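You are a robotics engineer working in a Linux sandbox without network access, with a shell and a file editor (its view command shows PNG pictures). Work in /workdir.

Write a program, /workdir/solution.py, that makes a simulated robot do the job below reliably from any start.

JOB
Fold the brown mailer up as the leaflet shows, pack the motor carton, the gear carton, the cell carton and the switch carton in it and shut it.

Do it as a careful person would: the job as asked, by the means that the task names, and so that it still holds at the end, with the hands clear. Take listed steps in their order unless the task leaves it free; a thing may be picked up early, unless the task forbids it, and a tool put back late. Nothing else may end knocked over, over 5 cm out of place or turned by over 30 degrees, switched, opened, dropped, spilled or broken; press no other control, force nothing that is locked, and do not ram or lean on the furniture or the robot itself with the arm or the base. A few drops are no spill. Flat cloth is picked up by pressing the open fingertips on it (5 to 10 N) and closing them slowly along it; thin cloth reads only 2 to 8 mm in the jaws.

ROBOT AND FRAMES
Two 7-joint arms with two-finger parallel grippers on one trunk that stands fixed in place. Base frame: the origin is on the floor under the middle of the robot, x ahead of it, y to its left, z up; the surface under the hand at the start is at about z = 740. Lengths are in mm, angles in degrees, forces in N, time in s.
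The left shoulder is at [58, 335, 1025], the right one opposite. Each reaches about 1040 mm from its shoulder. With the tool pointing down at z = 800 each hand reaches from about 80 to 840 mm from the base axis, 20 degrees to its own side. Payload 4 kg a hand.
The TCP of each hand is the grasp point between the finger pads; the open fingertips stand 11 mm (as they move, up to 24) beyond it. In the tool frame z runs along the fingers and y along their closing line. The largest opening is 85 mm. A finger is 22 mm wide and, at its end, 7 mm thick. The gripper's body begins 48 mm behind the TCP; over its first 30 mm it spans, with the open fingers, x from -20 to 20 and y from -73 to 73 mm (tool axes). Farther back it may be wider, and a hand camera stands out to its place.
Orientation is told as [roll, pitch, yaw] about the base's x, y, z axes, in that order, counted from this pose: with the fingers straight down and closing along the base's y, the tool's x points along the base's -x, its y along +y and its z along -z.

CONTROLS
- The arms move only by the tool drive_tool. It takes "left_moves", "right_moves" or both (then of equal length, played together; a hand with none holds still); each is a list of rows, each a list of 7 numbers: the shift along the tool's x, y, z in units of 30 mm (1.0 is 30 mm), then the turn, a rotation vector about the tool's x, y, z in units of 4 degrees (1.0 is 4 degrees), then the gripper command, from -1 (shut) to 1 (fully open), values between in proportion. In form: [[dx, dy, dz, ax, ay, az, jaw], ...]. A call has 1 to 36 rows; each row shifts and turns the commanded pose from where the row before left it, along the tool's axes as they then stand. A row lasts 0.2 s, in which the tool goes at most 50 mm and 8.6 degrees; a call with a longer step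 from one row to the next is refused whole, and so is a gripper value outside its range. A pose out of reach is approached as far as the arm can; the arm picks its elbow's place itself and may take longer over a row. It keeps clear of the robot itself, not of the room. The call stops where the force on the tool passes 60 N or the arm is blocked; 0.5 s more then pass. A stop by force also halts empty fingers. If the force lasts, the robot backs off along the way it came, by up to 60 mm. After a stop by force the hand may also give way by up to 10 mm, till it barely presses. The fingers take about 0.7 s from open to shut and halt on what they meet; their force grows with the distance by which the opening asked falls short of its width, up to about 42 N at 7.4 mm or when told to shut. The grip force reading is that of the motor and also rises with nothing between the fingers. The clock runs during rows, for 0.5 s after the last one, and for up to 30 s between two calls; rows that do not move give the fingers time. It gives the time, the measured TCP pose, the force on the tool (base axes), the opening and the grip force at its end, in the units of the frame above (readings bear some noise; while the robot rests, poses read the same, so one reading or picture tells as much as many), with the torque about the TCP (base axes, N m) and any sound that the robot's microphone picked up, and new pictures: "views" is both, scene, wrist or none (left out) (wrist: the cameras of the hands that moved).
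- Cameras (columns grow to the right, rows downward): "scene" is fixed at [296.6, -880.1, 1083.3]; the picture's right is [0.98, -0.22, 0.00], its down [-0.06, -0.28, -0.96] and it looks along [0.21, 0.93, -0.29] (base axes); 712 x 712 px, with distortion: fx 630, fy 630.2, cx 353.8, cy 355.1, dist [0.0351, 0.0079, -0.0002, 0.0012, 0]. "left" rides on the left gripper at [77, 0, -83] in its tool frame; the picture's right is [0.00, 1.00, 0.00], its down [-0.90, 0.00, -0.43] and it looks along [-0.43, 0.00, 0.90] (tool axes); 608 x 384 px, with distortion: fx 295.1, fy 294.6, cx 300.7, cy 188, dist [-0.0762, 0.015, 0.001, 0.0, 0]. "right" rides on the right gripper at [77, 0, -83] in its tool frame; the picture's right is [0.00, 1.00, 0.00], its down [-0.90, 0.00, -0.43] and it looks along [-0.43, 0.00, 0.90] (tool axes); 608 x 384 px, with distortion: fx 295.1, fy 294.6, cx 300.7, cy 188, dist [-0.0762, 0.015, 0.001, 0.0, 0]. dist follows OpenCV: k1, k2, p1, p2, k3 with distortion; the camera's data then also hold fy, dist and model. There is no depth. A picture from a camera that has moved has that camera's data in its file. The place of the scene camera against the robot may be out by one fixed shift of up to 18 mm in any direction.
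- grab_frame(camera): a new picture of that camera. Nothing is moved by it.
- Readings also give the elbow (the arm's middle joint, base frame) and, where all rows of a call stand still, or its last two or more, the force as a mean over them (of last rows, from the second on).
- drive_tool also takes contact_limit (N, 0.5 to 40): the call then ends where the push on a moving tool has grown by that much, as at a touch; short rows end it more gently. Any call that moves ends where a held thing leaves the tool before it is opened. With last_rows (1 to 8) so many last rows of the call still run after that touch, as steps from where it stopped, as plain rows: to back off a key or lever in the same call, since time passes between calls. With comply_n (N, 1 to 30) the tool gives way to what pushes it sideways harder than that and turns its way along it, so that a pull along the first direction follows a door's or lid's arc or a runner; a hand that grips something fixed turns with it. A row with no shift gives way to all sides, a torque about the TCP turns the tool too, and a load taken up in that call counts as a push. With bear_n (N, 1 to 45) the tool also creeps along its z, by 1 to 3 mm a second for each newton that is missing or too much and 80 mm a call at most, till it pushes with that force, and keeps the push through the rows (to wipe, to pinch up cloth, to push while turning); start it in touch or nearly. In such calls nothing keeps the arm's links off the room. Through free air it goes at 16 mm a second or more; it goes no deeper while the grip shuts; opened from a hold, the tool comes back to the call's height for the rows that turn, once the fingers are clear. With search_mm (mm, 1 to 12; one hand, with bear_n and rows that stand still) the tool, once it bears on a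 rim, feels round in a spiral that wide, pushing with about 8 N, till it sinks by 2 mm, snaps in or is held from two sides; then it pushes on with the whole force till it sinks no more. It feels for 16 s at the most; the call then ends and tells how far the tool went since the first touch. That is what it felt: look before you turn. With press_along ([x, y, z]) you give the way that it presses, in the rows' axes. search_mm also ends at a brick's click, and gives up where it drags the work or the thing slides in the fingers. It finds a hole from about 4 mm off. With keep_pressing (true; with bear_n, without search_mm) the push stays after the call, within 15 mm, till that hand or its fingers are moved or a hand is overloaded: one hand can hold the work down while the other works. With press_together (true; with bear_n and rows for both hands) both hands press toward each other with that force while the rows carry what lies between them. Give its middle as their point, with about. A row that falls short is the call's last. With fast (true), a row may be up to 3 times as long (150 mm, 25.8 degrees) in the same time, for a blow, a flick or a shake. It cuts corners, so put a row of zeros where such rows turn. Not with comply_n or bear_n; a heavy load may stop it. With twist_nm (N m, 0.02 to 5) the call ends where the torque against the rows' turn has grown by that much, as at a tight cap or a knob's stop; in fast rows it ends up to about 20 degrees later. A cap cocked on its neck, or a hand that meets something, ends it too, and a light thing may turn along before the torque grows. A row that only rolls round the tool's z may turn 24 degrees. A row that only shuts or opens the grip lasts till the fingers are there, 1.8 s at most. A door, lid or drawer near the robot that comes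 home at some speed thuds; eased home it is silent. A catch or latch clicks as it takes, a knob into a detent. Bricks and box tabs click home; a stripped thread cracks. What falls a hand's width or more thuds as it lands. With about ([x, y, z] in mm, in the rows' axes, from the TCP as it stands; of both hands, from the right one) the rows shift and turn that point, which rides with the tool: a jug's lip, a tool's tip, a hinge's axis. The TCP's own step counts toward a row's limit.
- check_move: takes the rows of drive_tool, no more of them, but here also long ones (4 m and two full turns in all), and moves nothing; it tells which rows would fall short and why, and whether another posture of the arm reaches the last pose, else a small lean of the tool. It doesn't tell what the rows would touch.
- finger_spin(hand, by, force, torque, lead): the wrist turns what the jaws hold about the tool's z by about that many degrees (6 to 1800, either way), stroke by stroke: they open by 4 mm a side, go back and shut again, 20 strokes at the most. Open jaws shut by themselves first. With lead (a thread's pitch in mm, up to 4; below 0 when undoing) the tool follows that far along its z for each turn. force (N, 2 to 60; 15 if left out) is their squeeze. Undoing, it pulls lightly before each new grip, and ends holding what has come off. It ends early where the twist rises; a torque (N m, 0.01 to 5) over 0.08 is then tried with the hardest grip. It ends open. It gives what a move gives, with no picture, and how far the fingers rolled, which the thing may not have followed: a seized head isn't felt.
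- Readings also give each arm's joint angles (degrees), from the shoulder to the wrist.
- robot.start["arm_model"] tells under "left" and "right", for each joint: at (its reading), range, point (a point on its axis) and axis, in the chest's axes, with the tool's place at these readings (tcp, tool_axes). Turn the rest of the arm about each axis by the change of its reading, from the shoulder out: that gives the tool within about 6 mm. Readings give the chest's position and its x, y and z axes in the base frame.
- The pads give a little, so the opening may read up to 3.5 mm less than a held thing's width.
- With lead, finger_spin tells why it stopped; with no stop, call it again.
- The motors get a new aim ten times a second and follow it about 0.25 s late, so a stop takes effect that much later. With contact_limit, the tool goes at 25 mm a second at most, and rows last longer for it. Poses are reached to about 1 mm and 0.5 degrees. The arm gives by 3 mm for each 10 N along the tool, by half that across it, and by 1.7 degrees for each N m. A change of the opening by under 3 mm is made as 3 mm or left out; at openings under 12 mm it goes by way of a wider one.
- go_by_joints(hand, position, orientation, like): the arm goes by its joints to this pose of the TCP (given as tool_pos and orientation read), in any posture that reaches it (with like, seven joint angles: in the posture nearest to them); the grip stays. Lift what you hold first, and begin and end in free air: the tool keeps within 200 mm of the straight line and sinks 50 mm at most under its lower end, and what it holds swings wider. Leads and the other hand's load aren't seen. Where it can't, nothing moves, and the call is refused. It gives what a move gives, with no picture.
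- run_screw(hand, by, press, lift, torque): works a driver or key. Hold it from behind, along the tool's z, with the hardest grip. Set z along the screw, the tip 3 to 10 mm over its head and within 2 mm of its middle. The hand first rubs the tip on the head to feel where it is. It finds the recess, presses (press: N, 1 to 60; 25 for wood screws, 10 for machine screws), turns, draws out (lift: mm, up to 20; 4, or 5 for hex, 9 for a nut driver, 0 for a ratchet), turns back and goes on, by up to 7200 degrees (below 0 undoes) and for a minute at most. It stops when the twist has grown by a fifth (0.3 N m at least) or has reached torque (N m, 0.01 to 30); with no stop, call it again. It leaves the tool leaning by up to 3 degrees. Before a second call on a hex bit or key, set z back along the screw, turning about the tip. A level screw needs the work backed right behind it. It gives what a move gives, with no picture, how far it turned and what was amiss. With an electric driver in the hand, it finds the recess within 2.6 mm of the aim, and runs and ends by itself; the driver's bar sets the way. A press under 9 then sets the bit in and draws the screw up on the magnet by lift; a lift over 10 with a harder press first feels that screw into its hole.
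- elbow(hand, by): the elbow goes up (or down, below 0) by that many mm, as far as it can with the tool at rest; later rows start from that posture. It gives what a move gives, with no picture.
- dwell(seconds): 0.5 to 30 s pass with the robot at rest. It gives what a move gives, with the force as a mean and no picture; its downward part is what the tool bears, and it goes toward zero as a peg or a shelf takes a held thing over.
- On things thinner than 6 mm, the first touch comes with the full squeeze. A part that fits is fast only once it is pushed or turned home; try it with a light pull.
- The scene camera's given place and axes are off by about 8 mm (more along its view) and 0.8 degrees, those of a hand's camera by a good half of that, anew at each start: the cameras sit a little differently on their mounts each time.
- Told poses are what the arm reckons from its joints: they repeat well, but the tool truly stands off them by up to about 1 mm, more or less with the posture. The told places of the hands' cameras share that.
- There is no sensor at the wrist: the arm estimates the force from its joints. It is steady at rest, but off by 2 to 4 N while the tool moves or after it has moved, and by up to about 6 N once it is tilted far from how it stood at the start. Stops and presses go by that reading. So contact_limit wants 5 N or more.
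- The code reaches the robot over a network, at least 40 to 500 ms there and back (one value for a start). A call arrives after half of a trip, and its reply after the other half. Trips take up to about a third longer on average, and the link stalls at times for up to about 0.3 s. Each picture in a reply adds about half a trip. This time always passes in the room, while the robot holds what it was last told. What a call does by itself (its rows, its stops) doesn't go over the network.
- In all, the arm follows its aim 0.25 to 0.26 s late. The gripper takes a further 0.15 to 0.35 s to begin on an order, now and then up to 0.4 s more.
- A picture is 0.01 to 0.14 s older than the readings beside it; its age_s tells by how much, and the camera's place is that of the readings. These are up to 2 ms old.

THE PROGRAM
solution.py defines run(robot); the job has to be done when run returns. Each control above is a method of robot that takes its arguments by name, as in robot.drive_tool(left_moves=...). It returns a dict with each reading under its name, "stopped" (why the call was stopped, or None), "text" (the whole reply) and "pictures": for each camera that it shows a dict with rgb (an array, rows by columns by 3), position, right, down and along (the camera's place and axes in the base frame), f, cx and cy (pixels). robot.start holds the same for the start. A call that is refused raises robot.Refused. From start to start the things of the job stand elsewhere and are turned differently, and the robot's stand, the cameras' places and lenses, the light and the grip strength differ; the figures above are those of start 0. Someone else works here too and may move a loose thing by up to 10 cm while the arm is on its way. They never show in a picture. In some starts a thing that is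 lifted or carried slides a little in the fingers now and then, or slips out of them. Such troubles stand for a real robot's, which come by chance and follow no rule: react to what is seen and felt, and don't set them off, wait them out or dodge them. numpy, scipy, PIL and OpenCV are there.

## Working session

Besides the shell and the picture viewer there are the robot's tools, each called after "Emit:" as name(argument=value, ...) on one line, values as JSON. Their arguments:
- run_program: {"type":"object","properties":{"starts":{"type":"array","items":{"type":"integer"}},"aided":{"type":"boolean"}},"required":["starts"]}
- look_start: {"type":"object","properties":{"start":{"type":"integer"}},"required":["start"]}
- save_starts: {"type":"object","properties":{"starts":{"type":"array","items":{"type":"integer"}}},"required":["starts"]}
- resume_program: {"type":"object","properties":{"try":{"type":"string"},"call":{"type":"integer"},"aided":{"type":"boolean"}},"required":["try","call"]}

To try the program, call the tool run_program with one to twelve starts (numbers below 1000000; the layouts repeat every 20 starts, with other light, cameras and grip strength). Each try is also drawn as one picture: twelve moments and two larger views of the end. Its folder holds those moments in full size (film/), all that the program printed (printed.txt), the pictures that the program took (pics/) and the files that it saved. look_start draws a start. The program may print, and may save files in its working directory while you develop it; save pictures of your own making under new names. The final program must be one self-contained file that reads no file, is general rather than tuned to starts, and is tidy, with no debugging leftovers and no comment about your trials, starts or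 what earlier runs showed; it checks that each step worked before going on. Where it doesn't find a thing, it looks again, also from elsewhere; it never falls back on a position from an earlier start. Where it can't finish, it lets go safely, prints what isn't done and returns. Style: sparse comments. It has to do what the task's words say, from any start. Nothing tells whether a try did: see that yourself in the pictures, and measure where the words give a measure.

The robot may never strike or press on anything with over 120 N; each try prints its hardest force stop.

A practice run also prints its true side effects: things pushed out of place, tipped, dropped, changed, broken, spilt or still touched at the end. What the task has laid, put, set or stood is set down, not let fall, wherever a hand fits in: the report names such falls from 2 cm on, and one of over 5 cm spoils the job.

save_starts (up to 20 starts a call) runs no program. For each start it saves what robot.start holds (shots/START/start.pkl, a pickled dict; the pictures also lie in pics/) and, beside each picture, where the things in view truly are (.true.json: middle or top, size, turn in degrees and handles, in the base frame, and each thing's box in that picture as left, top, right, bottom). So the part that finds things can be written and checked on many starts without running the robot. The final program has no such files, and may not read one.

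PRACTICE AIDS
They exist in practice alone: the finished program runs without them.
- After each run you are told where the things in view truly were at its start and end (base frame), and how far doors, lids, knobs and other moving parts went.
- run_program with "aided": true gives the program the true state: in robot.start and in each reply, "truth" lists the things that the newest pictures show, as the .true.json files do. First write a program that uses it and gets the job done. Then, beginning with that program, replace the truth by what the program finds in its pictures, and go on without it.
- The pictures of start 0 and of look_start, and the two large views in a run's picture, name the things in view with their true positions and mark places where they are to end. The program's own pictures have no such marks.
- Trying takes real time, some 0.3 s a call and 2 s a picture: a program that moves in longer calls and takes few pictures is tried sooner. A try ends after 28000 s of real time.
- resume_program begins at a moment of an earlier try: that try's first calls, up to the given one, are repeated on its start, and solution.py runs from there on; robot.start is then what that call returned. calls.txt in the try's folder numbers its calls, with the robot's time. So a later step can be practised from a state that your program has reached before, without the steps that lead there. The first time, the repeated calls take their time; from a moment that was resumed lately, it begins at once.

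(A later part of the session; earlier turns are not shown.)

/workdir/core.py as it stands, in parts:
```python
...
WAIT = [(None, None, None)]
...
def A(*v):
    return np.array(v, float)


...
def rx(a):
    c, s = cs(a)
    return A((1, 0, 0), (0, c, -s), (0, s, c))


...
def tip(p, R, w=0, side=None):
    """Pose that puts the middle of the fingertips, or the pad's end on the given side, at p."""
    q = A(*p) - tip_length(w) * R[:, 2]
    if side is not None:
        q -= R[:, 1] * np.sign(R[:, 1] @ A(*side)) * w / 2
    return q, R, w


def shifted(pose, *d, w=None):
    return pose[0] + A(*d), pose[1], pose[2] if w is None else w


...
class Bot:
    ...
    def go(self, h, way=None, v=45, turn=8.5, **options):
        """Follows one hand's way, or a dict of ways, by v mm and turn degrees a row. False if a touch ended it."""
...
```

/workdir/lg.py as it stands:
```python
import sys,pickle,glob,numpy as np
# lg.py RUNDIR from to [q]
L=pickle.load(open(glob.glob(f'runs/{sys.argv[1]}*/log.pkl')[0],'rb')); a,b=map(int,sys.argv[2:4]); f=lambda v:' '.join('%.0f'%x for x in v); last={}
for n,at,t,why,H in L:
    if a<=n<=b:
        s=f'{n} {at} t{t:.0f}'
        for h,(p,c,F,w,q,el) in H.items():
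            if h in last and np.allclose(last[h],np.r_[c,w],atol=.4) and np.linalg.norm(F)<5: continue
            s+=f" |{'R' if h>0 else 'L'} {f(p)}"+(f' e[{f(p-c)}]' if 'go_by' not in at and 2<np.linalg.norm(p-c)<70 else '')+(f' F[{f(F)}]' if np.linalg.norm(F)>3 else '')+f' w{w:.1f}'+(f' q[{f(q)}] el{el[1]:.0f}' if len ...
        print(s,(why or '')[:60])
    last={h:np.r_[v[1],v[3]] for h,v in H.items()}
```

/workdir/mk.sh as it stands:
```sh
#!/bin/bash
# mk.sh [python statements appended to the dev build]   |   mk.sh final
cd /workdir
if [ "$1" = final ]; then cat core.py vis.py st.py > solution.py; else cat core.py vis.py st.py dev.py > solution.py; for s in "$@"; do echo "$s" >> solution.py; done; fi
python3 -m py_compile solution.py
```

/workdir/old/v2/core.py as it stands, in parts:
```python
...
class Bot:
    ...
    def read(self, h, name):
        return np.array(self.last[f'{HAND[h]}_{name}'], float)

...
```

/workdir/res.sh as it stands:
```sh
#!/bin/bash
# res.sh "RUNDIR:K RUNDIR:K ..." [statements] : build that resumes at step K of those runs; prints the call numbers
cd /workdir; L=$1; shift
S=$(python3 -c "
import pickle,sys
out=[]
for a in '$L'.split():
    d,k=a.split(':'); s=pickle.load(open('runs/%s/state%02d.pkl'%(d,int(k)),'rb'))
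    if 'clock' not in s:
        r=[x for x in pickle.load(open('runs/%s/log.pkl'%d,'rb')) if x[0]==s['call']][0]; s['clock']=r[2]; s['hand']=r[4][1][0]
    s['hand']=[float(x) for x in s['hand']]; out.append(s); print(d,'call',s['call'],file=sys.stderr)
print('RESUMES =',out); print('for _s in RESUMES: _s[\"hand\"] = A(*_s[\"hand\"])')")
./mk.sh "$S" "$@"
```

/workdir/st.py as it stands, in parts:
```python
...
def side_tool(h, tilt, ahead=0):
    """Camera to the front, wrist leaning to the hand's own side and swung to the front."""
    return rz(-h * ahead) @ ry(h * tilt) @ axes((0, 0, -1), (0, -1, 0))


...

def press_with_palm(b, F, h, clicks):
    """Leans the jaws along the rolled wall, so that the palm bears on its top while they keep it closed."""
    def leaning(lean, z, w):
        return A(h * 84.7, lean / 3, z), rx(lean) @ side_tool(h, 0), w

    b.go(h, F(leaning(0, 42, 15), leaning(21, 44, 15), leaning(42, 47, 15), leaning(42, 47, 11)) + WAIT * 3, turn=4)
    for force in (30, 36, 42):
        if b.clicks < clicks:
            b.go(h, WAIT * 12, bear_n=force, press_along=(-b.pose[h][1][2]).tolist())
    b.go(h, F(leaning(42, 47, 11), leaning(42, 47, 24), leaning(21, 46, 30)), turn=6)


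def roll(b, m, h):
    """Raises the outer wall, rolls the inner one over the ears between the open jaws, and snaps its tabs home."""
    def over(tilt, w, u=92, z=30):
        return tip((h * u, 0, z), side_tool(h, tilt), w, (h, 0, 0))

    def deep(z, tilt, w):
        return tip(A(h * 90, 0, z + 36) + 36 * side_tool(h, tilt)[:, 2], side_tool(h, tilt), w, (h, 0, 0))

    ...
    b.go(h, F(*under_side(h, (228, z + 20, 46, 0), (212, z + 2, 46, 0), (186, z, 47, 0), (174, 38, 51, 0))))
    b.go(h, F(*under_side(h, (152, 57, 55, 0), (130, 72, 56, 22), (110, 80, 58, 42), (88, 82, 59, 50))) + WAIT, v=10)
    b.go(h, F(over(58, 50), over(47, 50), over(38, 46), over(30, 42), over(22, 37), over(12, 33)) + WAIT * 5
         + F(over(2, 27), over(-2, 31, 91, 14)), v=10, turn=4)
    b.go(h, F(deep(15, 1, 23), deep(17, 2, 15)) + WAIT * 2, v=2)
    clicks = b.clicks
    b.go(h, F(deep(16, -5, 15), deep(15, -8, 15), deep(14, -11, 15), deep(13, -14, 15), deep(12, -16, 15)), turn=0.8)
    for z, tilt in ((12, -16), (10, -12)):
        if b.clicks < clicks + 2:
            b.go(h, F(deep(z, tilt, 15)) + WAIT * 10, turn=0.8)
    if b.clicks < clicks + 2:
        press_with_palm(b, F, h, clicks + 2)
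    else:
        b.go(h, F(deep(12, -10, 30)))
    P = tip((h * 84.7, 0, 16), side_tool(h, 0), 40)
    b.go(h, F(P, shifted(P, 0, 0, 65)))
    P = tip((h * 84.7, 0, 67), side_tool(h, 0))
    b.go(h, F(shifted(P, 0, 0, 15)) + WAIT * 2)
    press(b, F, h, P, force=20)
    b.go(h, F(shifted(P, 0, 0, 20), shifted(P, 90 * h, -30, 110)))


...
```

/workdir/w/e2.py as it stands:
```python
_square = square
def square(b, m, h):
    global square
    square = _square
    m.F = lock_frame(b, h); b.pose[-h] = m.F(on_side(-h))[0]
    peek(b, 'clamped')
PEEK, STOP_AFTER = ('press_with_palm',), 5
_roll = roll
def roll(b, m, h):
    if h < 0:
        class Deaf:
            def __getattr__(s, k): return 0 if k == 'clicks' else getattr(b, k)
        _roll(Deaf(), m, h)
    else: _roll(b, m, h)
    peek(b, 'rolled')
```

```bash
cd /workdir; python3 lg.py 063 105 194 q | grep -i "palm\|roll" | cut -c1-210; grep SOUND runs/063*/dev.txt; ./res.sh "057_start97:4" "$(cat w/e2.py | sed -n 1,7p)" "RESUMES[0].update(call=105); STOP_AFTER=4"
```

```text
109 roll:804 t310 |R 535 -215 907 w65.2 q[5 46 28 88 -56 87 -126] el-309 |L 463 107 782 w2.8 q[9 63 -62 124 104 80 -145] el282 
110 roll:805 t312 |R 524 -163 794 w0.0 q[5 58 20 92 -65 79 -115] el-307 
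111 roll:806 t315 |R 509 -92 811 w50.0 q[7 59 16 94 -71 80 -115] el-290 
112 roll:807 t321 |R 500 -49 777 w32.0 q[59 54 46 90 -42 55 -168] el-38 
113 roll:809 t324 |R 501 -56 781 w15.6 q[56 52 44 92 -45 54 -164] el-57 
114 roll:811 t327 |R 502 -57 780 e[0 2 5] F[-2 2 2] w15.2 q[66 59 55 88 -44 60 -169] el-3 stopped in row 14 (right hand): the held thing left the tool
115 roll:811 t330 |R 502 -57 778 e[-0 2 3] F[-2 3 7] w18.4 q[69 63 60 85 -42 63 -173] el20 |L 463 107 783 F[0 -3 2] w3.2 q[9 63 -62 124 104 79 -145] el282 
116 roll:814 t332 |R 502 -57 778 e[-0 2 3] F[-2 2 6] w18.8 q[69 63 60 85 -42 64 -173] el21 
117 roll:814 t336 |R 502 -57 777 e[0 1 4] F[-2 0 9] w17.2 q[69 63 62 87 -47 64 -168] el20 
118 press_with_palm:787 t338 |R 502 -57 782 e[-14 -2 -5] w15.2 q[63 57 57 93 -54 60 -158] el-16 stopped in row 5 (right hand): the held thing left the tool;
119 press_with_palm:787 t343 |R 516 -55 787 w11.2 q[84 64 64 128 -138 37 -91] el46 
123 press_with_palm:790 t346 |R 516 -55 771 e[0 0 -16] F[-4 -0 31] w11.2 q[83 65 62 128 -140 38 -91] el50 
127 press_with_palm:791 t351 |R 508 -57 772 e[-0 -1 -14] w31.2 q[31 42 -8 112 -110 -16 -90] el-190 
131 roll:820 t353 |R 500 -58 830 e[-2 -0 -14] w40.4 q[8 49 -43 89 -142 -57 -50] el-294 
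132 roll:822 t354 |R 500 -58 832 e[-2 -0 -14] w0.0 q[8 48 -43 89 -142 -57 -50] el-295 
133 roll:823 t356 |R 501 -58 824 e[-1 0 -7] F[-2 -0 12] w0.0 q[8 49 -42 89 -141 -56 -50] el-293 
134 roll:823 t357 |R 501 -57 824 e[-1 1 -7] F[-4 -2 20] w0.0 q[8 49 -42 89 -141 -56 -50] el-292 
135 roll:824 t358 |R 489 -153 931 e[-2 -1 -10] w0.0 q[-8 37 -50 92 -150 -66 -37] el-373 
149 roll:804 t421 
150 roll:805 t422 |L 524 274 793 w0.0 q[2 64 38 86 -67 96 -107] el325 
151 roll:806 t425 |L 509 202 812 F[1 4 2] w50.0 q[5 63 34 91 -71 97 -107] el301 
152 roll:807 t432 |L 500 159 778 w31.2 q[57 56 59 102 -55 57 -144] el40 
153 roll:809 t435 |L 502 166 782 w14.8 q[54 54 58 102 -57 59 -140] el57 stopped in row 8 (left hand): the held thing left the tool; 
154 roll:809 t436 |R 463 2 776 w9.6 q[26 61 -53 108 96 74 -141] el-178 
155 roll:811 t441 |L 502 167 778 e[0 -2 3] F[-0 -3 5] w18.4 q[62 57 57 99 -40 52 -160] el19 
156 roll:814 t444 |L 502 167 778 e[1 -2 3] F[0 -3 5] w18.8 q[62 57 57 99 -40 52 -160] el19 
157 roll:814 t448 |L 502 167 777 e[0 -1 4] F[-0 -1 8] w17.2 q[60 55 56 100 -42 51 -158] el32 
158 press_with_palm:787 t449 |L 502 167 782 e[-13 2 -5] w15.2 q[51 49 49 104 -49 48 -145] el87 stopped in row 4 (left hand): the held thing left the tool; 
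159 press_with_palm:787 t454 |L 516 165 787 w11.2 q[63 56 53 139 -151 49 -58] el21 
163 press_with_palm:790 t457 |L 516 165 771 e[0 -0 -16] F[-4 0 30] w11.2 q[61 58 51 139 -152 50 -58] el20 
167 press_with_palm:790 t461 |L 516 165 771 F[-5 1 36] w11.2 q[60 57 49 138 -154 49 -56] el28 
171 press_with_palm:790 t465 |L 516 165 771 F[-6 -0 41] w11.2 q[59 56 47 138 -154 48 -54] el33 
175 press_with_palm:791 t468 |L 508 166 769 e[-1 -0 -17] w30.4 q[36 39 18 123 -115 7 -77] el178 
179 roll:820 t471 |L 500 168 826 e[-2 0 -18] w40.4 q[-7 45 -44 100 -140 -51 -43] el372 
180 roll:822 t472 |L 500 168 828 e[-2 -0 -18] w0.0 q[-7 45 -44 99 -140 -52 -42] el373 
181 roll:823 t473 |L 501 168 824 e[-1 -0 -7] F[-3 3 23] w0.0 q[-7 45 -44 99 -140 -51 -42] el372 
182 roll:823 t474 |L 501 168 824 e[-1 -0 -7] F[-2 3 20] w0.0 q[-7 45 -44 99 -140 -51 -42] el372 
183 roll:824 t476 |L 490 264 933 e[-1 2 -9] w0.0 q[-26 34 -54 98 -150 -63 -24] el439 
  SOUND 123 press_with_palm:790 ['heard: click, click']
  SOUND 155 roll:811 ['heard: click, click']057_start97 call 90
```

Emit:
resume_program(try="057_start97", call=105, aided=true)

```text
start 97: the program ran to its end; ended at 569 s after 94 calls; force stops 1, the hardest at 60 N; side effects: none; picture: runs/064_start97/film.png
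truly, at the start (base frame, mm): brown mailer middle [387.0, 61.0, 741.0], turned -74.0 degrees; motor carton middle [511.0, 379.0, 755.0], turned 61.0 degrees; brown mailer inside top [390.0, 62.0, 743.0], turned -74.0 degrees; gear carton middle [357.0, -368.0, 754.0], turned 167.0 degrees; cell carton middle [376.0, -282.0, 753.0], turned 163.0 degrees; switch carton middle [432.0, 416.0, 753.0], turned 65.0 degrees; brown mailer left back ear middle [437.0, 190.0, 741.0], turned to 0.0 degrees (shut 90.0, open 0.0); brown mailer left lid wing middle [523.0, 203.0, 741.0], turned to 0.0 degrees (shut 90.0, open 0.0); white kit tray middle [471.0, 397.0, 745.0], turned 65.0 degrees; brown mailer left inner wall middle [337.0, 236.0, 741.0], turned to 0.0 degrees (shut 90.0, open 0.0); brown mailer left wall top middle [345.0, 205.0, 741.0], turned to 0.0 degrees (shut 90.0, open 0.0); brown mailer left outer wall middle [354.0, 174.0, 741.0], turned to -0.0 degrees (shut 90.0, open 0.0); brown mailer right inner wall middle [437.0, -113.0, 741.0], turned to 0.0 degrees (shut 90.0, open 0.0); brown mailer right wall top middle [428.0, -83.0, 741.0], turned to 0.0 degrees (shut 90.0, open 0.0); brown mailer lid middle [549.0, 108.0, 741.0], turned to -0.0 degrees (shut 90.0, open 0.0); brown mailer right outer wall middle [419.0, -52.0, 741.0], turned to -0.0 degrees (shut 90.0, open 0.0)
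truly, at the end (base frame, mm): brown mailer middle [470.0, 19.0, 741.0], turned -75.0 degrees; motor carton middle [511.0, 379.0, 755.0], turned 61.0 degrees; brown mailer inside top [474.0, 20.0, 743.0], turned -75.0 degrees; gear carton middle [357.0, -368.0, 754.0], turned 167.0 degrees; cell carton middle [376.0, -282.0, 753.0], turned 163.0 degrees; switch carton middle [432.0, 416.0, 753.0], turned 65.0 degrees; brown mailer right lid wing middle [553.0, -61.0, 855.0], turned to -1.4 degrees (shut 90.0, open 0.0); brown mailer left lid wing middle [502.0, 129.0, 855.0], turned to 0.4 degrees (shut 90.0, open 0.0); brown mailer left inner wall middle [429.0, 174.0, 800.0], turned to 0.9 degrees (shut 90.0, open 0.0); white kit tray middle [471.0, 397.0, 745.0], turned 65.0 degrees; brown mailer right wall top middle [492.0, -64.0, 800.0], turned to 85.9 degrees (shut 90.0, open 0.0); brown mailer tuck flap middle [528.0, 34.0, 935.0], turned to 0.2 degrees (shut 90.0, open 0.0); white kit tray middle [366.0, -325.0, 745.0], turned 167.0 degrees; brown mailer right front ear middle [460.0, -72.0, 770.0], turned to 89.5 degrees (shut 90.0, open 0.0); brown mailer left wall top middle [435.0, 151.0, 780.0], turned to 0.9 degrees (shut 90.0, open 0.0); brown mailer right outer wall middle [493.0, -67.0, 771.0], turned to 89.5 degrees (shut 90.0, open 0.0)
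truly, parts that move: brown mailer left back ear turns from 90 (shut) to 0 (open) degrees: 0 at the start, 0 to 131.8 on the way, 82.9 at the end; brown mailer left lid wing turns from 90 (shut) to 0 (open) degrees: 0 at the start, 0 to 0.6 on the way, 0.4 at the end; brown mailer left inner wall turns from 90 (shut) to 0 (open) degrees: 0 at the start, 0 to 7.7 on the way, 0.9 at the end; brown mailer left wall top turns from 90 (shut) to 0 (open) degrees: 0 at the start, 0 to 10.2 on the way, 0.9 at the end; brown mailer left outer wall turns from 90 (shut) to 0 (open) degrees: -0 at the start, -0 to 93.7 on the way, 38.2 at the end; brown mailer right inner wall turns from 90 (shut) to 0 (open) degrees: 0 at the start, 0 to 116 on the way, 93.3 at the end; brown mailer right wall top turns from 90 (shut) to 0 (open) degrees: 0 at the start, 0 to 86 on the way, 85.9 at the end; brown mailer lid turns from 90 (shut) to 0 (open) degrees: -0 at the start, -8.5 to 5.8 on the way, 1.4 at the end
  p01 clamped fw=91.6 bw=89.0 lbe=90 lfe=90 low=39 [484.0, -4.0, 742.0] -78.0  r w66.1 F[1 1 0] l w2.9 F[ 0 -1 -1]
  p02 press_with_palm:787 rbe=90 rfe=90 row=90 rwt=72 riw=107 lbe=90 lfe=90 low=39 [484.0, -5.0, 741.0] -78.0  r w10.8 F[-1  2  2] l w2.9 F[ 0  0 -2]
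  p03 press_with_palm:790 bw=88.7 rbe=90 rfe=90 row=90 rwt=70 riw=108 lbe=90 lfe=90 low=39 [484.0, -5.0, 742.0] -78.0  r w11.5 F[-5  3 32] l w2.9 F[ 2  0 -1]
  p04 press_with_palm:790 bw=88.6 rbe=90 rfe=90 row=90 rwt=70 riw=108 lbe=90 lfe=90 low=39 [484.0, -5.0, 742.0] -78.0  r w11.5 F[-6  2 35] l w2.9 F[ 2  1 -1]
  p05 press_with_palm:790 bw=88.6 rbe=90 rfe=90 row=90 rwt=70 riw=108 lbe=90 lfe=90 low=39 [484.0, -5.0, 742.0] -77.0  r w11.5 F[-7  2 41] l w2.9 F[ 2  1 -1]
  p06 press_with_palm:791 bw=88.6 rbe=89 rfe=90 row=89 rwt=65 riw=102 lbe=90 lfe=91 low=39 [482.0, -5.0, 742.0] -79.0  r w30.4 F[3 2 3] l w3.2 F[-1  1 -3]
locking the right side: stopped in row 2 (right hand): the force on the tool passed its limit at 60 N (the readings are from after the stop); the commanded pose is now the measured one
  p07 press_with_palm:787 rbe=90 rfe=90 row=90 rwt=65 riw=115 lbe=90 lfe=89 low=39 [486.0, -5.0, 743.0] -77.0 1 r w9.5 F[-2  2  1] l w3.2 F[ 2  1 -1]
  p08 press_with_palm:790 bw=88.0 rbe=90 rfe=90 row=90 rwt=82 riw=99 lbe=90 lfe=90 low=39 [485.0, -4.0, 742.0] -77.0  r w10.1 F[-4  2 30] l w3.2 F[ 2  1 -2]
  p09 press_with_palm:791 rbe=90 rfe=90 row=90 rwt=81 riw=98 lbe=90 lfe=90 low=39 [484.0, -5.0, 742.0] -78.0  r w31.1 F[-1  2  2] l w2.9 F[ 0  0 -2]
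end t 568.7 calls 199 clicks 2
```

```bash
cd /workdir && python3 - <<'E'
s=open('st.py').read()
old=s[s.index("def press_with_palm"):s.index("def roll(")]
new='''def press_with_palm(b, F, h, clicks):
    """Leans the jaws along the rolled wall, so that the palm bears on its top while they squeeze its tabs in."""
    def leaning(z, w, lean=42):
        return A(h * 84.7, lean / 3, z), rx(lean) @ side_tool(h, 0), w

    b.go(h, F(leaning(42, 15, 0), leaning(44, 15, 21), leaning(47, 15)), turn=4)
    for w in (10, 6, 10):
        if b.clicks < clicks:
            b.go(h, F(leaning(42, 16), leaning(42, w)) + WAIT * 3, v=8)
            b.go(h, F(leaning(18, w)) + WAIT * 8, v=5)
        if b.clicks < clicks:
            b.go(h, F(leaning(15, 0)) + WAIT * 12, v=5)
    b.go(h, F(leaning(30, 30), leaning(47, 30), leaning(115, 30), shifted(leaning(170, 30), 100 * h, -50, 0)), v=20)


'''
s=s.replace(old,new)
old=s[s.index("    if b.clicks < clicks + 2:\n        press_with_palm"):s.index("    P = tip((h * 84.7, 0, 67), side_tool(h, 0))")]
new='''    if b.clicks < clicks + 2:
        return press_with_palm(b, F, h, clicks + 2)
    P = tip((h * 84.7, 0, 16), side_tool(h, 0), 40)
    b.go(h, F(deep(12, -10, 30), P, shifted(P, 0, 0, 65)))
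'''
s=s.replace(old,new)
open('st.py','w').write(s)
E
./res.sh "057_start97:4" "$(cat w/e2.py | sed -n 1,7p)" "RESUMES[0].update(call=105); STOP_AFTER=4"
```

```text
057_start97 call 90
```

Emit:
resume_program(try="057_start97", call=105, aided=true)

```text
start 97: the program ran to its end; ended at 423 s after 48 calls; force stops 0; side effects: none; picture: runs/065_start97/film.png
truly, at the start (base frame, mm): brown mailer middle [387.0, 61.0, 741.0], turned -74.0 degrees; motor carton middle [511.0, 379.0, 755.0], turned 61.0 degrees; brown mailer inside top [390.0, 62.0, 743.0], turned -74.0 degrees; gear carton middle [357.0, -368.0, 754.0], turned 167.0 degrees; cell carton middle [376.0, -282.0, 753.0], turned 163.0 degrees; switch carton middle [432.0, 416.0, 753.0], turned 65.0 degrees; brown mailer left back ear middle [437.0, 190.0, 741.0], turned to 0.0 degrees (shut 90.0, open 0.0); brown mailer left lid wing middle [523.0, 203.0, 741.0], turned to 0.0 degrees (shut 90.0, open 0.0); white kit tray middle [471.0, 397.0, 745.0], turned 65.0 degrees; brown mailer left inner wall middle [337.0, 236.0, 741.0], turned to 0.0 degrees (shut 90.0, open 0.0); brown mailer left wall top middle [345.0, 205.0, 741.0], turned to 0.0 degrees (shut 90.0, open 0.0); brown mailer left outer wall middle [354.0, 174.0, 741.0], turned to -0.0 degrees (shut 90.0, open 0.0); brown mailer right inner wall middle [437.0, -113.0, 741.0], turned to 0.0 degrees (shut 90.0, open 0.0); brown mailer right wall top middle [428.0, -83.0, 741.0], turned to 0.0 degrees (shut 90.0, open 0.0); brown mailer lid middle [549.0, 108.0, 741.0], turned to -0.0 degrees (shut 90.0, open 0.0); brown mailer right outer wall middle [419.0, -52.0, 741.0], turned to -0.0 degrees (shut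 90.0, open 0.0)
truly, at the end (base frame, mm): brown mailer middle [483.0, -2.0, 741.0], turned -78.0 degrees; motor carton middle [511.0, 379.0, 755.0], turned 61.0 degrees; brown mailer inside top [487.0, -1.0, 743.0], turned -78.0 degrees; gear carton middle [357.0, -368.0, 754.0], turned 167.0 degrees; cell carton middle [376.0, -282.0, 753.0], turned 163.0 degrees; switch carton middle [432.0, 416.0, 753.0], turned 65.0 degrees; brown mailer right lid wing middle [563.0, -85.0, 855.0], turned to -1.4 degrees (shut 90.0, open 0.0); brown mailer tuck flap middle [545.0, 11.0, 934.0], turned to 0.1 degrees (shut 90.0, open 0.0); brown mailer right wall top middle [501.0, -85.0, 800.0], turned to 86.0 degrees (shut 90.0, open 0.0); white kit tray middle [471.0, 397.0, 745.0], turned 65.0 degrees; brown mailer left lid wing middle [521.0, 107.0, 855.0], turned to 0.4 degrees (shut 90.0, open 0.0); brown mailer left inner wall middle [449.0, 156.0, 799.0], turned to 1.0 degrees (shut 90.0, open 0.0); white kit tray middle [366.0, -325.0, 745.0], turned 167.0 degrees; brown mailer right outer wall middle [502.0, -89.0, 771.0], turned to 89.5 degrees (shut 90.0, open 0.0); brown mailer right inner wall middle [500.0, -82.0, 771.0], turned to 93.3 degrees (shut 90.0, open 0.0); brown mailer right back ear middle [533.0, -79.0, 770.0], turned to 89.5 degrees (shut 90.0, open 0.0)
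truly, parts that move: brown mailer left back ear turns from 90 (shut) to 0 (open) degrees: 0 at the start, 0 to 90.4 on the way, 83.4 at the end; brown mailer left lid wing turns from 90 (shut) to 0 (open) degrees: 0 at the start, 0 to 0.5 on the way, 0.4 at the end; brown mailer left inner wall turns from 90 (shut) to 0 (open) degrees: 0 at the start, 0 to 1.1 on the way, 1 at the end; brown mailer left wall top turns from 90 (shut) to 0 (open) degrees: 0 at the start, 0 to 1 on the way, 1 at the end; brown mailer left outer wall turns from 90 (shut) to 0 (open) degrees: -0 at the start, -0 to 39.3 on the way, 37.5 at the end; brown mailer right inner wall turns from 90 (shut) to 0 (open) degrees: 0 at the start, 0 to 112.2 on the way, 93.3 at the end; brown mailer right wall top turns from 90 (shut) to 0 (open) degrees: 0 at the start, 0 to 86.7 on the way, 86 at the end; brown mailer lid turns from 90 (shut) to 0 (open) degrees: -0 at the start, -1.4 to -0 on the way, -1.1 at the end
  p01 clamped fw=91.6 bw=89.0 lbe=90 lfe=90 low=39 [484.0, -4.0, 742.0] -78.0  r w66.1 F[1 1 0] l w2.9 F[ 0 -1 -1]
  p02 press_with_palm:787 rbe=90 rfe=90 row=90 rwt=63 riw=110 lbe=89 lfe=89 low=39 [485.0, -6.0, 742.0] -77.0  r w15.1 F[-1  5  2] l w2.9 F[ 1 -2 -1]
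  p03 press_with_palm:790 rbe=90 rfe=90 row=90 rwt=66 riw=112 lbe=90 lfe=90 low=39 [485.0, -5.0, 742.0] -78.0  r w10.8 F[-1  3  1] l w2.9 F[ 0  1 -2]
  p04 press_with_palm:791 bw=88.6 rbe=90 rfe=90 row=90 rwt=70 riw=109 lbe=90 lfe=90 low=39 [484.0, -5.0, 742.0] -77.0  r w10.4 F[-4  1 35] l w2.9 F[ 1  0 -1]
  p05 press_with_palm:793 bw=88.6 rbe=90 rfe=90 row=90 rwt=75 riw=106 lbe=90 lfe=90 low=39 [485.0, -5.0, 742.0] -77.0  r w9.5 F[-9  1 41] l w2.9 F[ 0 -2 -1]
  p06 press_with_palm:790 rbe=90 rfe=90 row=90 rwt=76 riw=104 lbe=90 lfe=90 low=39 [484.0, -4.0, 742.0] -78.0  r w9.5 F[-1  1  0] l w2.9 F[1 2 0]
  p07 press_with_palm:791 bw=88.6 rbe=90 rfe=90 row=90 rwt=87 riw=94 lbe=90 lfe=90 low=39 [484.0, -4.0, 742.0] -78.0  r w9.5 F[-5  1 35] l w3.2 F[ 3  1 -1]
  p08 press_with_palm:794 fw=91.0 bw=88.6 rwt=86 lbe=90 lfe=90 low=39 [484.0, -5.0, 742.0] -78.0  r w29.5 F[1 6 1] l w2.9 F[ 1  0 -1]
end t 422.4 calls 153 clicks 2
```

```bash
cd /workdir && python3 - <<'E'
s=open('st.py').read()
old=s[s.index("    for w in (10, 6, 10):"):s.index("    b.go(h, F(leaning(30, 30)")]
new='''    for z in (18, 15, 15):
        if b.clicks < clicks:
            b.go(h, F(leaning(44, 16), leaning(44, 6)) + WAIT * 3, v=8)
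            b.go(h, F(leaning(z, 6)) + WAIT * 12, v=5)
'''
s=s.replace(old,new)
open('st.py','w').write(s)
E
for r in 052_start84 052_start86; do grep -n "^#4\|^#5\|SOUND\|STOP" runs/$r/dev.txt | cut -c1-150; python3 lg.py $r 85 125 | grep "square\|roll" | head -22 | tail -14| cut -c1-150; done; grep -n "84\|86" w/faults.py | head; ./res.sh "057_start97:4 058_start86:4" "$(cat w/e2.py | sed -n 1,7p)" "for _s in RESUMES: _s.update(call=105)" "STOP_AFTER=4; RESUMES[0]['clock']=316; RESUMES[1]['clock']=299.4; RESUMES[0]['hand']=A(480,-150,920); RESUMES[1]['hand']=A(480,-120,920)"
```

```text
10:#4 lock_first1 call 90 t 259.2
103 square:763 t295 |R 500 -68 790 e[1 1 -14] F[-3 -1 14] w73.6 |L 463 99 783 F[-1 4 2] w3.1 
104 square:764 t296 |R 492 -97 838 w67.5 stopped in row 3 (right hand): the held thing left the tool;
105 square:764 t298 |R 482 -133 903 w66.9 |L 464 98 782 F[2 1 2] w2.8 
106 roll:778 t308 
107 roll:779 t310 |R 525 -172 794 w0.0 
108 roll:780 t313 |R 509 -101 812 w50.4 
109 roll:781 t320 |R 500 -58 778 w31.6 
110 roll:783 t322 |R 502 -64 782 w16.0 
111 roll:785 t328 |R 503 -66 778 e[1 1 3] F[-1 3 6] w18.8 
112 roll:788 t330 |R 503 -66 778 e[1 1 3] F[-1 3 5] w19.3 
113 roll:788 t334 |R 503 -66 778 e[1 0 5] F[-1 3 8] w17.6 
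114 roll:788 t337 |R 503 -67 774 e[1 -1 3] F[1 1 4] w15.7 
115 roll:788 t342 |R 503 -67 778 e[1 1 2] F[-1 4 2] w18.8 
116 roll:788 t345 |R 503 -67 774 e[1 -0 2] F[1 3 4] w17.1 
10:#4 lock_first1 call 90 t 261.9
103 square:762 t297 |R 504 -57 805 e[-0 1 -6] F[-1 -2 19] w68.0 |L 462 110 781 w34.4 
104 square:763 t299 |R 504 -57 805 e[-0 0 -6] F[-1 -2 19] w68.0 |L 462 109 782 w3.2 
105 square:764 t300 |R 492 -97 863 e[5 25 -48] w65.6 stopped in row 3 (right hand): the held thing left the tool;
106 square:764 t301 
107 roll:778 t311 
108 roll:779 t313 |R 525 -163 793 w0.0 
109 roll:780 t316 |R 509 -91 811 w50.8 
110 roll:781 t323 |R 500 -48 778 F[-1 -1 3] w31.2 
111 roll:783 t326 |R 502 -55 780 w14.4 
112 roll:785 t332 |R 502 -57 778 e[1 2 3] F[-0 1 6] w18.8 
113 roll:788 t334 |R 503 -57 778 e[1 2 3] F[-0 1 5] w18.8 
114 roll:788 t338 |R 503 -57 777 e[1 1 4] F[-1 2 10] w17.2 
115 roll:788 t342 |R 502 -58 771 w16.4 stopped in row 13 (right hand): the held thing left the tool
116 roll:788 t343 stopped in row 1 (right hand): the held thing left the tool;057_start97 call 90
058_start86 call 90
```

Emit:
resume_program(try="057_start97", call=105, aided=true)

```text
start 97: the program ran to its end; ended at 410 s after 36 calls; force stops 0; side effects: none; picture: runs/066_start97/film.png
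truly, at the start (base frame, mm): brown mailer middle [387.0, 61.0, 741.0], turned -74.0 degrees; motor carton middle [511.0, 379.0, 755.0], turned 61.0 degrees; brown mailer inside top [390.0, 62.0, 743.0], turned -74.0 degrees; gear carton middle [357.0, -368.0, 754.0], turned 167.0 degrees; cell carton middle [376.0, -282.0, 753.0], turned 163.0 degrees; switch carton middle [432.0, 416.0, 753.0], turned 65.0 degrees; brown mailer left back ear middle [437.0, 190.0, 741.0], turned to 0.0 degrees (shut 90.0, open 0.0); brown mailer left lid wing middle [523.0, 203.0, 741.0], turned to 0.0 degrees (shut 90.0, open 0.0); white kit tray middle [471.0, 397.0, 745.0], turned 65.0 degrees; brown mailer left inner wall middle [337.0, 236.0, 741.0], turned to 0.0 degrees (shut 90.0, open 0.0); brown mailer left wall top middle [345.0, 205.0, 741.0], turned to 0.0 degrees (shut 90.0, open 0.0); brown mailer left outer wall middle [354.0, 174.0, 741.0], turned to -0.0 degrees (shut 90.0, open 0.0); brown mailer right inner wall middle [437.0, -113.0, 741.0], turned to 0.0 degrees (shut 90.0, open 0.0); brown mailer right wall top middle [428.0, -83.0, 741.0], turned to 0.0 degrees (shut 90.0, open 0.0); brown mailer lid middle [549.0, 108.0, 741.0], turned to -0.0 degrees (shut 90.0, open 0.0); brown mailer right outer wall middle [419.0, -52.0, 741.0], turned to -0.0 degrees (shut 90.0, open 0.0)
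truly, at the end (base frame, mm): brown mailer middle [484.0, -2.0, 741.0], turned -78.0 degrees; motor carton middle [511.0, 379.0, 755.0], turned 61.0 degrees; brown mailer inside top [487.0, -1.0, 743.0], turned -78.0 degrees; gear carton middle [357.0, -368.0, 754.0], turned 167.0 degrees; cell carton middle [376.0, -282.0, 753.0], turned 163.0 degrees; switch carton middle [432.0, 416.0, 753.0], turned 65.0 degrees; brown mailer right lid wing middle [564.0, -85.0, 855.0], turned to -1.4 degrees (shut 90.0, open 0.0); brown mailer tuck flap middle [546.0, 12.0, 934.0], turned to 0.1 degrees (shut 90.0, open 0.0); brown mailer right wall top middle [502.0, -85.0, 800.0], turned to 89.1 degrees (shut 90.0, open 0.0); white kit tray middle [471.0, 397.0, 745.0], turned 65.0 degrees; brown mailer left lid wing middle [521.0, 107.0, 855.0], turned to 0.5 degrees (shut 90.0, open 0.0); brown mailer left inner wall middle [449.0, 156.0, 799.0], turned to 1.0 degrees (shut 90.0, open 0.0); white kit tray middle [366.0, -325.0, 745.0], turned 167.0 degrees; brown mailer right outer wall middle [502.0, -88.0, 771.0], turned to 89.5 degrees (shut 90.0, open 0.0); brown mailer right inner wall middle [501.0, -81.0, 771.0], turned to 90.2 degrees (shut 90.0, open 0.0); brown mailer right back ear middle [533.0, -78.0, 770.0], turned to 89.5 degrees (shut 90.0, open 0.0)
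truly, parts that move: brown mailer left back ear turns from 90 (shut) to 0 (open) degrees: 0 at the start, 0 to 90.1 on the way, 83.5 at the end; brown mailer left lid wing turns from 90 (shut) to 0 (open) degrees: 0 at the start, 0 to 0.5 on the way, 0.5 at the end; brown mailer left inner wall turns from 90 (shut) to 0 (open) degrees: 0 at the start, 0 to 1.1 on the way, 1 at the end; brown mailer left wall top turns from 90 (shut) to 0 (open) degrees: 0 at the start, 0 to 1 on the way, 1 at the end; brown mailer left outer wall turns from 90 (shut) to 0 (open) degrees: -0 at the start, -0 to 39.4 on the way, 37.4 at the end; brown mailer right inner wall turns from 90 (shut) to 0 (open) degrees: 0 at the start, 0 to 108.7 on the way, 90.2 at the end; brown mailer right wall top turns from 90 (shut) to 0 (open) degrees: 0 at the start, 0 to 90.1 on the way, 89.1 at the end; brown mailer lid turns from 90 (shut) to 0 (open) degrees: -0 at the start, -1.4 to -0 on the way, -1.2 at the end
  p01 clamped fw=91.6 bw=89.0 lbe=90 lfe=90 low=39 [484.0, -4.0, 742.0] -78.0  r w66.1 F[1 1 0] l w2.9 F[ 0 -1 -1]
  p02 press_with_palm:787 rbe=90 rfe=90 row=90 rwt=72 riw=107 lbe=90 lfe=90 low=39 [484.0, -4.0, 742.0] -78.0  r w15.1 F[1 1 1] l w2.9 F[ 1  0 -1]
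  p03 press_with_palm:790 rbe=90 rfe=90 row=90 rwt=72 riw=108 lbe=90 lfe=90 low=39 [484.0, -4.0, 742.0] -78.0  r w9.5 F[0 2 4] l w2.9 F[ 1  0 -3]
  p04 press_with_palm:791 bw=88.7 rbe=90 rfe=90 row=90 rwt=90 riw=90 lbe=90 lfe=90 low=39 [484.0, -4.0, 742.0] -78.0  r w9.5 F[-6  0 33] l w2.9 F[ 1  0 -1]
  p05 press_with_palm:792 fw=91.2 bw=88.7 rwt=89 lbe=90 lfe=90 low=39 [484.0, -4.0, 742.0] -78.0  r w29.5 F[1 6 1] l w2.9 F[-1 -1 -1]
end t 410.3 calls 141 clicks 2
```

```bash
cd /workdir && ./mk.sh final && awk 'length>120{print FILENAME": "FNR}' solution.py; wc solution.py; python3 -m pyflakes solution.py 2>/dev/null; sed -n '/^def press_with_palm/,/^def lock_first/p' solution.py; python3 mock.py 3 | sed 's/\[press_with_palm[^]]*\]//g' | cut -c1-600
```

```text
 1156  7262 50014 solution.py
def press_with_palm(b, F, h, clicks):
    """Leans the jaws along the rolled wall, so that the palm bears on its top while they squeeze its tabs in."""
    def leaning(z, w, lean=42):
        return A(h * 84.7, lean / 3, z), rx(lean) @ side_tool(h, 0), w

    b.go(h, F(leaning(42, 15, 0), leaning(44, 15, 21), leaning(47, 15)), turn=4)
    for z in (18, 15, 15):
        if b.clicks < clicks:
            b.go(h, F(leaning(44, 16), leaning(44, 6)) + WAIT * 3, v=8)
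            b.go(h, F(leaning(z, 6)) + WAIT * 12, v=5)
    b.go(h, F(leaning(30, 30), leaning(47, 30), leaning(115, 30), shifted(leaning(170, 30), 100 * h, -50, 0)), v=20)


def roll(b, m, h):
    """Raises the outer wall, rolls the inner one over the ears between the open jaws, and snaps its tabs home."""
    def over(tilt, w, u=92, z=30):
        return tip((h * u, 0, z), side_tool(h, tilt), w, (h, 0, 0))

    def deep(z, tilt, w):
        return tip(A(h * 90, 0, z + 36) + 36 * side_tool(h, tilt)[:, 2], side_tool(h, tilt), w, (h, 0, 0))

    F, z = m.F, np.clip(122 * cs(m.angles['outer', h])[1] - 20, 18, 40)
    m.expect({('outer', h): 90, ('top', h): 86, ('inner', h): 94})
    b.swing(h, F, under_side(h, (228, 150, 45, 0))[0], 6)
    b.go(h, F(*under_side(h, (228, z + 20, 46, 0), (212, z + 2, 46, 0), (186, z, 47, 0), (174, 38, 51, 0))))
    b.go(h, F(*under_side(h, (152, 57, 55, 0), (130, 72, 56, 22), (110, 80, 58, 42), (88, 82, 59, 50))) + WAIT, v=10)
    b.go(h, F(over(58, 50), over(47, 50), over(38, 46), over(30, 42), over(22, 37), over(12, 33)) + WAIT * 5
         + F(over(2, 27), over(-2, 31, 91, 14)), v=10, turn=4)
    b.go(h, F(deep(15, 1, 23), deep(17, 2, 15)) + WAIT * 2, v=2)
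    clicks = b.clicks
    b.go(h, F(deep(16, -5, 15), deep(15, -8, 15), deep(14, -11, 15), deep(13, -14, 15), deep(12, -16, 15)), turn=0.8)
    for z, tilt in ((12, -16), (10, -12)):
        if b.clicks < clicks + 2:
            b.go(h, F(deep(z, tilt, 15)) + WAIT * 10, turn=0.8)
    if b.clicks < clicks + 2:
        return press_with_palm(b, F, h, clicks + 2)
    P = tip((h * 84.7, 0, 16), side_tool(h, 0), 40)
    b.go(h, F(deep(12, -10, 30), P, shifted(P, 0, 0, 65)))
    P = tip((h * 84.7, 0, 67), side_tool(h, 0))
    b.go(h, F(shifted(P, 0, 0, 15)) + WAIT * 2)
    press(b, F, h, P, force=20)
    b.go(h, F(shifted(P, 0, 0, 20), shifted(P, 90 * h, -30, 110)))


def lock_first(b, m, h):
start 3                 The mailer is folded, packed and shut.
time 669
```

Emit:
run_program(starts=[120,121,122,123,124,125,126,127,128,129], aided=false)

```text
start 120: the program ran to its end; ended at 945 s after 307 calls; force stops 0; side effects: none; picture: runs/067_start120/film.png
truly, at the start (base frame, mm): brown mailer middle [524.0, -4.0, 741.0], turned -126.0 degrees; motor carton middle [586.0, 357.0, 755.0], turned -89.0 degrees; brown mailer inside top [527.0, -6.0, 743.0], turned -126.0 degrees; gear carton middle [435.0, -350.0, 754.0], turned 82.0 degrees; cell carton middle [522.0, -362.0, 753.0], turned 78.0 degrees; switch carton middle [674.0, 365.0, 753.0], turned -85.0 degrees; brown mailer right back ear middle [528.0, -142.0, 741.0], turned to 0.0 degrees (shut 90.0, open 0.0); brown mailer right inner wall middle [417.0, -151.0, 741.0], turned to 0.0 degrees (shut 90.0, open 0.0); white kit tray middle [479.0, -356.0, 745.0], turned 82.0 degrees; brown mailer right wall top middle [436.0, -126.0, 741.0], turned to 0.0 degrees (shut 90.0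, open 0.0); brown mailer right lid wing middle [604.0, -184.0, 741.0], turned to 0.0 degrees (shut 90.0, open 0.0); brown mailer right outer wall middle [455.0, -99.0, 741.0], turned to -0.0 degrees (shut 90.0, open 0.0); brown mailer left front ear middle [520.0, 134.0, 741.0], turned to -0.0 degrees (shut 90.0, open 0.0); brown mailer back wall middle [593.0, -54.0, 741.0], turned to -0.0 degrees (shut 90.0, open 0.0); brown mailer lid middle [661.0, -104.0, 741.0], turned to -0.0 degrees (shut 90.0, open 0.0); brown mailer right front ear middle [391.0, -44.0, 741.0], turned to -0.0 degrees (shut 90.0, open 0.0)
truly, at the end (base frame, mm): brown mailer middle [474.0, 0.0, 741.0], turned -89.0 degrees; white kit tray middle [479.0, -356.0, 745.0], turned 82.0 degrees; brown mailer right wall top middle [476.0, -85.0, 800.0], turned to 87.1 degrees (shut 90.0, open 0.0); brown mailer left wall top middle [473.0, 85.0, 800.0], turned to 86.3 degrees (shut 90.0, open 0.0); white kit tray middle [630.0, 361.0, 745.0], turned -85.0 degrees; brown mailer right outer wall middle [476.0, -89.0, 771.0], turned to 89.5 degrees (shut 90.0, open 0.0); brown mailer right lid wing middle [476.0, -78.0, 777.0], turned to 88.9 degrees (shut 90.0, open 0.0); brown mailer right inner wall middle [476.0, -81.0, 771.0], turned to 92.1 degrees (shut 90.0, open 0.0); brown mailer left outer wall middle [473.0, 88.0, 771.0], turned to 89.5 degrees (shut 90.0, open 0.0); brown mailer left lid wing middle [473.0, 77.0, 777.0], turned to 88.9 degrees (shut 90.0, open 0.0); brown mailer left inner wall middle [473.0, 81.0, 771.0], turned to 93.0 degrees (shut 90.0, open 0.0); brown mailer lid middle [475.0, 0.0, 798.0], turned to 90.2 degrees (shut 90.0, open 0.0); brown mailer tuck flap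 middle [421.0, -1.0, 772.0], turned to 89.4 degrees (shut 90.0, open 0.0); brown mailer front wall middle [418.0, -1.0, 770.0], turned to 89.4 degrees (shut 90.0, open 0.0); brown mailer back wall middle [530.0, 1.0, 771.0], turned to 91.0 degrees (shut 90.0, open 0.0); red lead middle [703.0, 500.0, 743.0]
truly, parts that move: brown mailer right back ear turns from 90 (shut) to 0 (open) degrees: 0 at the start, 0 to 127.8 on the way, 89.5 at the end; brown mailer right inner wall turns from 90 (shut) to 0 (open) degrees: 0 at the start, 0 to 101.2 on the way, 92.1 at the end; brown mailer right wall top turns from 90 (shut) to 0 (open) degrees: 0 at the start, 0 to 99 on the way, 87.1 at the end; brown mailer right lid wing turns from 90 (shut) to 0 (open) degrees: 0 at the start, -1.7 to 119.9 on the way, 88.9 at the end; brown mailer right outer wall turns from 90 (shut) to 0 (open) degrees: -0 at the start, -0 to 93.1 on the way, 89.5 at the end; brown mailer left front ear turns from 90 (shut) to 0 (open) degrees: -0 at the start, -0 to 144.4 on the way, 89.5 at the end; brown mailer back wall turns from 90 (shut) to 0 (open) degrees: -0 at the start, -0.1 to 138.8 on the way, 91 at the end; brown mailer lid turns from 90 (shut) to 0 (open) degrees: -0 at the start, -6.1 to 90.2 on the way, 90.2 at the end
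The mailer is folded, packed and shut.

start 121: the program ran to its end; ended at 891 s after 304 calls; force stops 0; side effects: none; picture: runs/067_start121/film.png
truly, at the start (base frame, mm): brown mailer middle [527.0, -27.0, 741.0], turned -115.0 degrees; motor carton middle [521.0, 388.0, 755.0], turned -96.0 degrees; brown mailer inside top [531.0, -28.0, 743.0], turned -115.0 degrees; gear carton middle [513.0, -403.0, 754.0], turned 161.0 degrees; cell carton middle [542.0, -320.0, 753.0], turned 156.0 degrees; switch carton middle [609.0, 385.0, 753.0], turned -92.0 degrees; white kit tray middle [565.0, 387.0, 745.0], turned -92.0 degrees; brown mailer right inner wall middle [450.0, -191.0, 741.0], turned to 0.0 degrees (shut 90.0, open 0.0); brown mailer right wall top middle [464.0, -162.0, 741.0], turned to 0.0 degrees (shut 90.0, open 0.0); brown mailer right back ear middle [557.0, -162.0, 741.0], turned to 0.0 degrees (shut 90.0, open 0.0); brown mailer left inner wall middle [604.0, 138.0, 741.0], turned to 0.0 degrees (shut 90.0, open 0.0); brown mailer right outer wall middle [477.0, -133.0, 741.0], turned to -0.0 degrees (shut 90.0, open 0.0); white kit tray middle [528.0, -361.0, 745.0], turned 161.0 degrees; brown mailer left front ear middle [497.0, 109.0, 741.0], turned to -0.0 degrees (shut 90.0, open 0.0); brown mailer left wall top middle [591.0, 109.0, 741.0], turned to 0.0 degrees (shut 90.0, open 0.0); brown mailer right lid wing middle [640.0, -188.0, 741.0], turned to 0.0 degrees (shut 90.0, open 0.0)
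truly, at the end (base frame, mm): white kit tray middle [528.0, -361.0, 745.0], turned 161.0 degrees; white kit tray middle [565.0, 387.0, 745.0], turned -92.0 degrees; brown mailer left wall top middle [471.0, 120.0, 800.0], turned to 84.1 degrees (shut 90.0, open 0.0); brown mailer right wall top middle [472.0, -50.0, 800.0], turned to 88.6 degrees (shut 90.0, open 0.0); brown mailer right outer wall middle [472.0, -53.0, 771.0], turned to 89.5 degrees (shut 90.0, open 0.0); brown mailer left outer wall middle [471.0, 124.0, 771.0], turned to 89.5 degrees (shut 90.0, open 0.0); brown mailer right lid wing middle [472.0, -42.0, 776.0], turned to 88.9 degrees (shut 90.0, open 0.0); brown mailer left lid wing middle [471.0, 113.0, 776.0], turned to 88.9 degrees (shut 90.0, open 0.0); brown mailer left inner wall middle [471.0, 117.0, 772.0], turned to 95.2 degrees (shut 90.0, open 0.0); brown mailer right inner wall middle [471.0, -46.0, 771.0], turned to 90.7 degrees (shut 90.0, open 0.0); brown mailer lid middle [472.0, 35.0, 797.0], turned to 91.4 degrees (shut 90.0, open 0.0); red lead middle [703.0, 500.0, 743.0]; brown mailer front wall middle [414.0, 35.0, 770.0], turned to 89.4 degrees (shut 90.0, open 0.0); brown mailer tuck flap middle [417.0, 35.0, 769.0], turned to 88.1 degrees (shut 90.0, open 0.0); brown mailer back wall middle [527.0, 35.0, 771.0], turned to 91.0 degrees (shut 90.0, open 0.0)
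truly, parts that move: brown mailer right inner wall turns from 90 (shut) to 0 (open) degrees: 0 at the start, 0 to 100.9 on the way, 90.7 at the end; brown mailer right wall top turns from 90 (shut) to 0 (open) degrees: 0 at the start, 0 to 98.8 on the way, 88.6 at the end; brown mailer right back ear turns from 90 (shut) to 0 (open) degrees: 0 at the start, -1.7 to 129.5 on the way, 89.5 at the end; brown mailer left inner wall turns from 90 (shut) to 0 (open) degrees: 0 at the start, 0 to 101.1 on the way, 95.2 at the end; brown mailer right outer wall turns from 90 (shut) to 0 (open) degrees: -0 at the start, -2.7 to 93.1 on the way, 89.5 at the end; brown mailer left front ear turns from 90 (shut) to 0 (open) degrees: -0 at the start, -0 to 145 on the way, 89.5 at the end; brown mailer left wall top turns from 90 (shut) to 0 (open) degrees: 0 at the start, 0 to 98.9 on the way, 84.1 at the end; brown mailer right lid wing turns from 90 (shut) to 0 (open) degrees: 0 at the start, -2.6 to 119.1 on the way, 88.9 at the end
The mailer is folded, packed and shut.

start 122: the program ran to its end; ended at 845 s after 303 calls; force stops 0; side effects: none; picture: runs/067_start122/film.png
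truly, at the start (base frame, mm): brown mailer middle [507.0, 44.0, 741.0], turned -103.0 degrees; motor carton middle [556.0, 366.0, 755.0], turned 18.0 degrees; brown mailer inside top [511.0, 43.0, 743.0], turned -103.0 degrees; gear carton middle [490.0, -301.0, 754.0], turned 19.0 degrees; cell carton middle [519.0, -384.0, 753.0], turned 15.0 degrees; switch carton middle [522.0, 447.0, 753.0], turned 23.0 degrees; brown mailer left inner wall middle [548.0, 220.0, 741.0], turned to 0.0 degrees (shut 90.0, open 0.0); brown mailer left wall top middle [541.0, 190.0, 741.0], turned to 0.0 degrees (shut 90.0, open 0.0); brown mailer left front ear middle [450.0, 170.0, 741.0], turned to -0.0 degrees (shut 90.0, open 0.0); brown mailer left outer wall middle [534.0, 158.0, 741.0], turned to -0.0 degrees (shut 90.0, open 0.0); brown mailer right inner wall middle [465.0, -133.0, 741.0], turned to 0.0 degrees (shut 90.0, open 0.0); brown mailer right wall top middle [472.0, -102.0, 741.0], turned to 0.0 degrees (shut 90.0, open 0.0); brown mailer right back ear middle [564.0, -83.0, 741.0], turned to 0.0 degrees (shut 90.0, open 0.0); brown mailer right outer wall middle [480.0, -71.0, 741.0], turned to -0.0 degrees (shut 90.0, open 0.0); white kit tray middle [539.0, 406.0, 745.0], turned 23.0 degrees; brown mailer left back ear middle [614.0, 131.0, 741.0], turned to 0.0 degrees (shut 90.0, open 0.0)
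truly, at the end (base frame, mm): white kit tray middle [504.0, -343.0, 745.0], turned 19.0 degrees; white kit tray middle [539.0, 406.0, 745.0], turned 23.0 degrees; brown mailer left wall top middle [472.0, 124.0, 800.0], turned to 86.8 degrees (shut 90.0, open 0.0); brown mailer right wall top middle [471.0, -46.0, 800.0], turned to 85.8 degrees (shut 90.0, open 0.0); brown mailer left outer wall middle [472.0, 128.0, 771.0], turned to 89.5 degrees (shut 90.0, open 0.0); brown mailer left lid wing middle [472.0, 117.0, 778.0], turned to 88.9 degrees (shut 90.0, open 0.0); brown mailer right outer wall middle [471.0, -49.0, 771.0], turned to 89.5 degrees (shut 90.0, open 0.0); brown mailer left inner wall middle [472.0, 121.0, 771.0], turned to 92.5 degrees (shut 90.0, open 0.0); brown mailer right lid wing middle [471.0, -38.0, 778.0], turned to 88.9 degrees (shut 90.0, open 0.0); brown mailer right inner wall middle [471.0, -42.0, 772.0], turned to 93.4 degrees (shut 90.0, open 0.0); brown mailer lid middle [473.0, 39.0, 799.0], turned to 89.6 degrees (shut 90.0, open 0.0); brown mailer tuck flap middle [418.0, 40.0, 773.0], turned to 90.0 degrees (shut 90.0, open 0.0); brown mailer front wall middle [415.0, 40.0, 770.0], turned to 89.4 degrees (shut 90.0, open 0.0); brown mailer back wall middle [528.0, 39.0, 771.0], turned to 91.0 degrees (shut 90.0, open 0.0); red lead middle [704.0, 550.0, 743.0]
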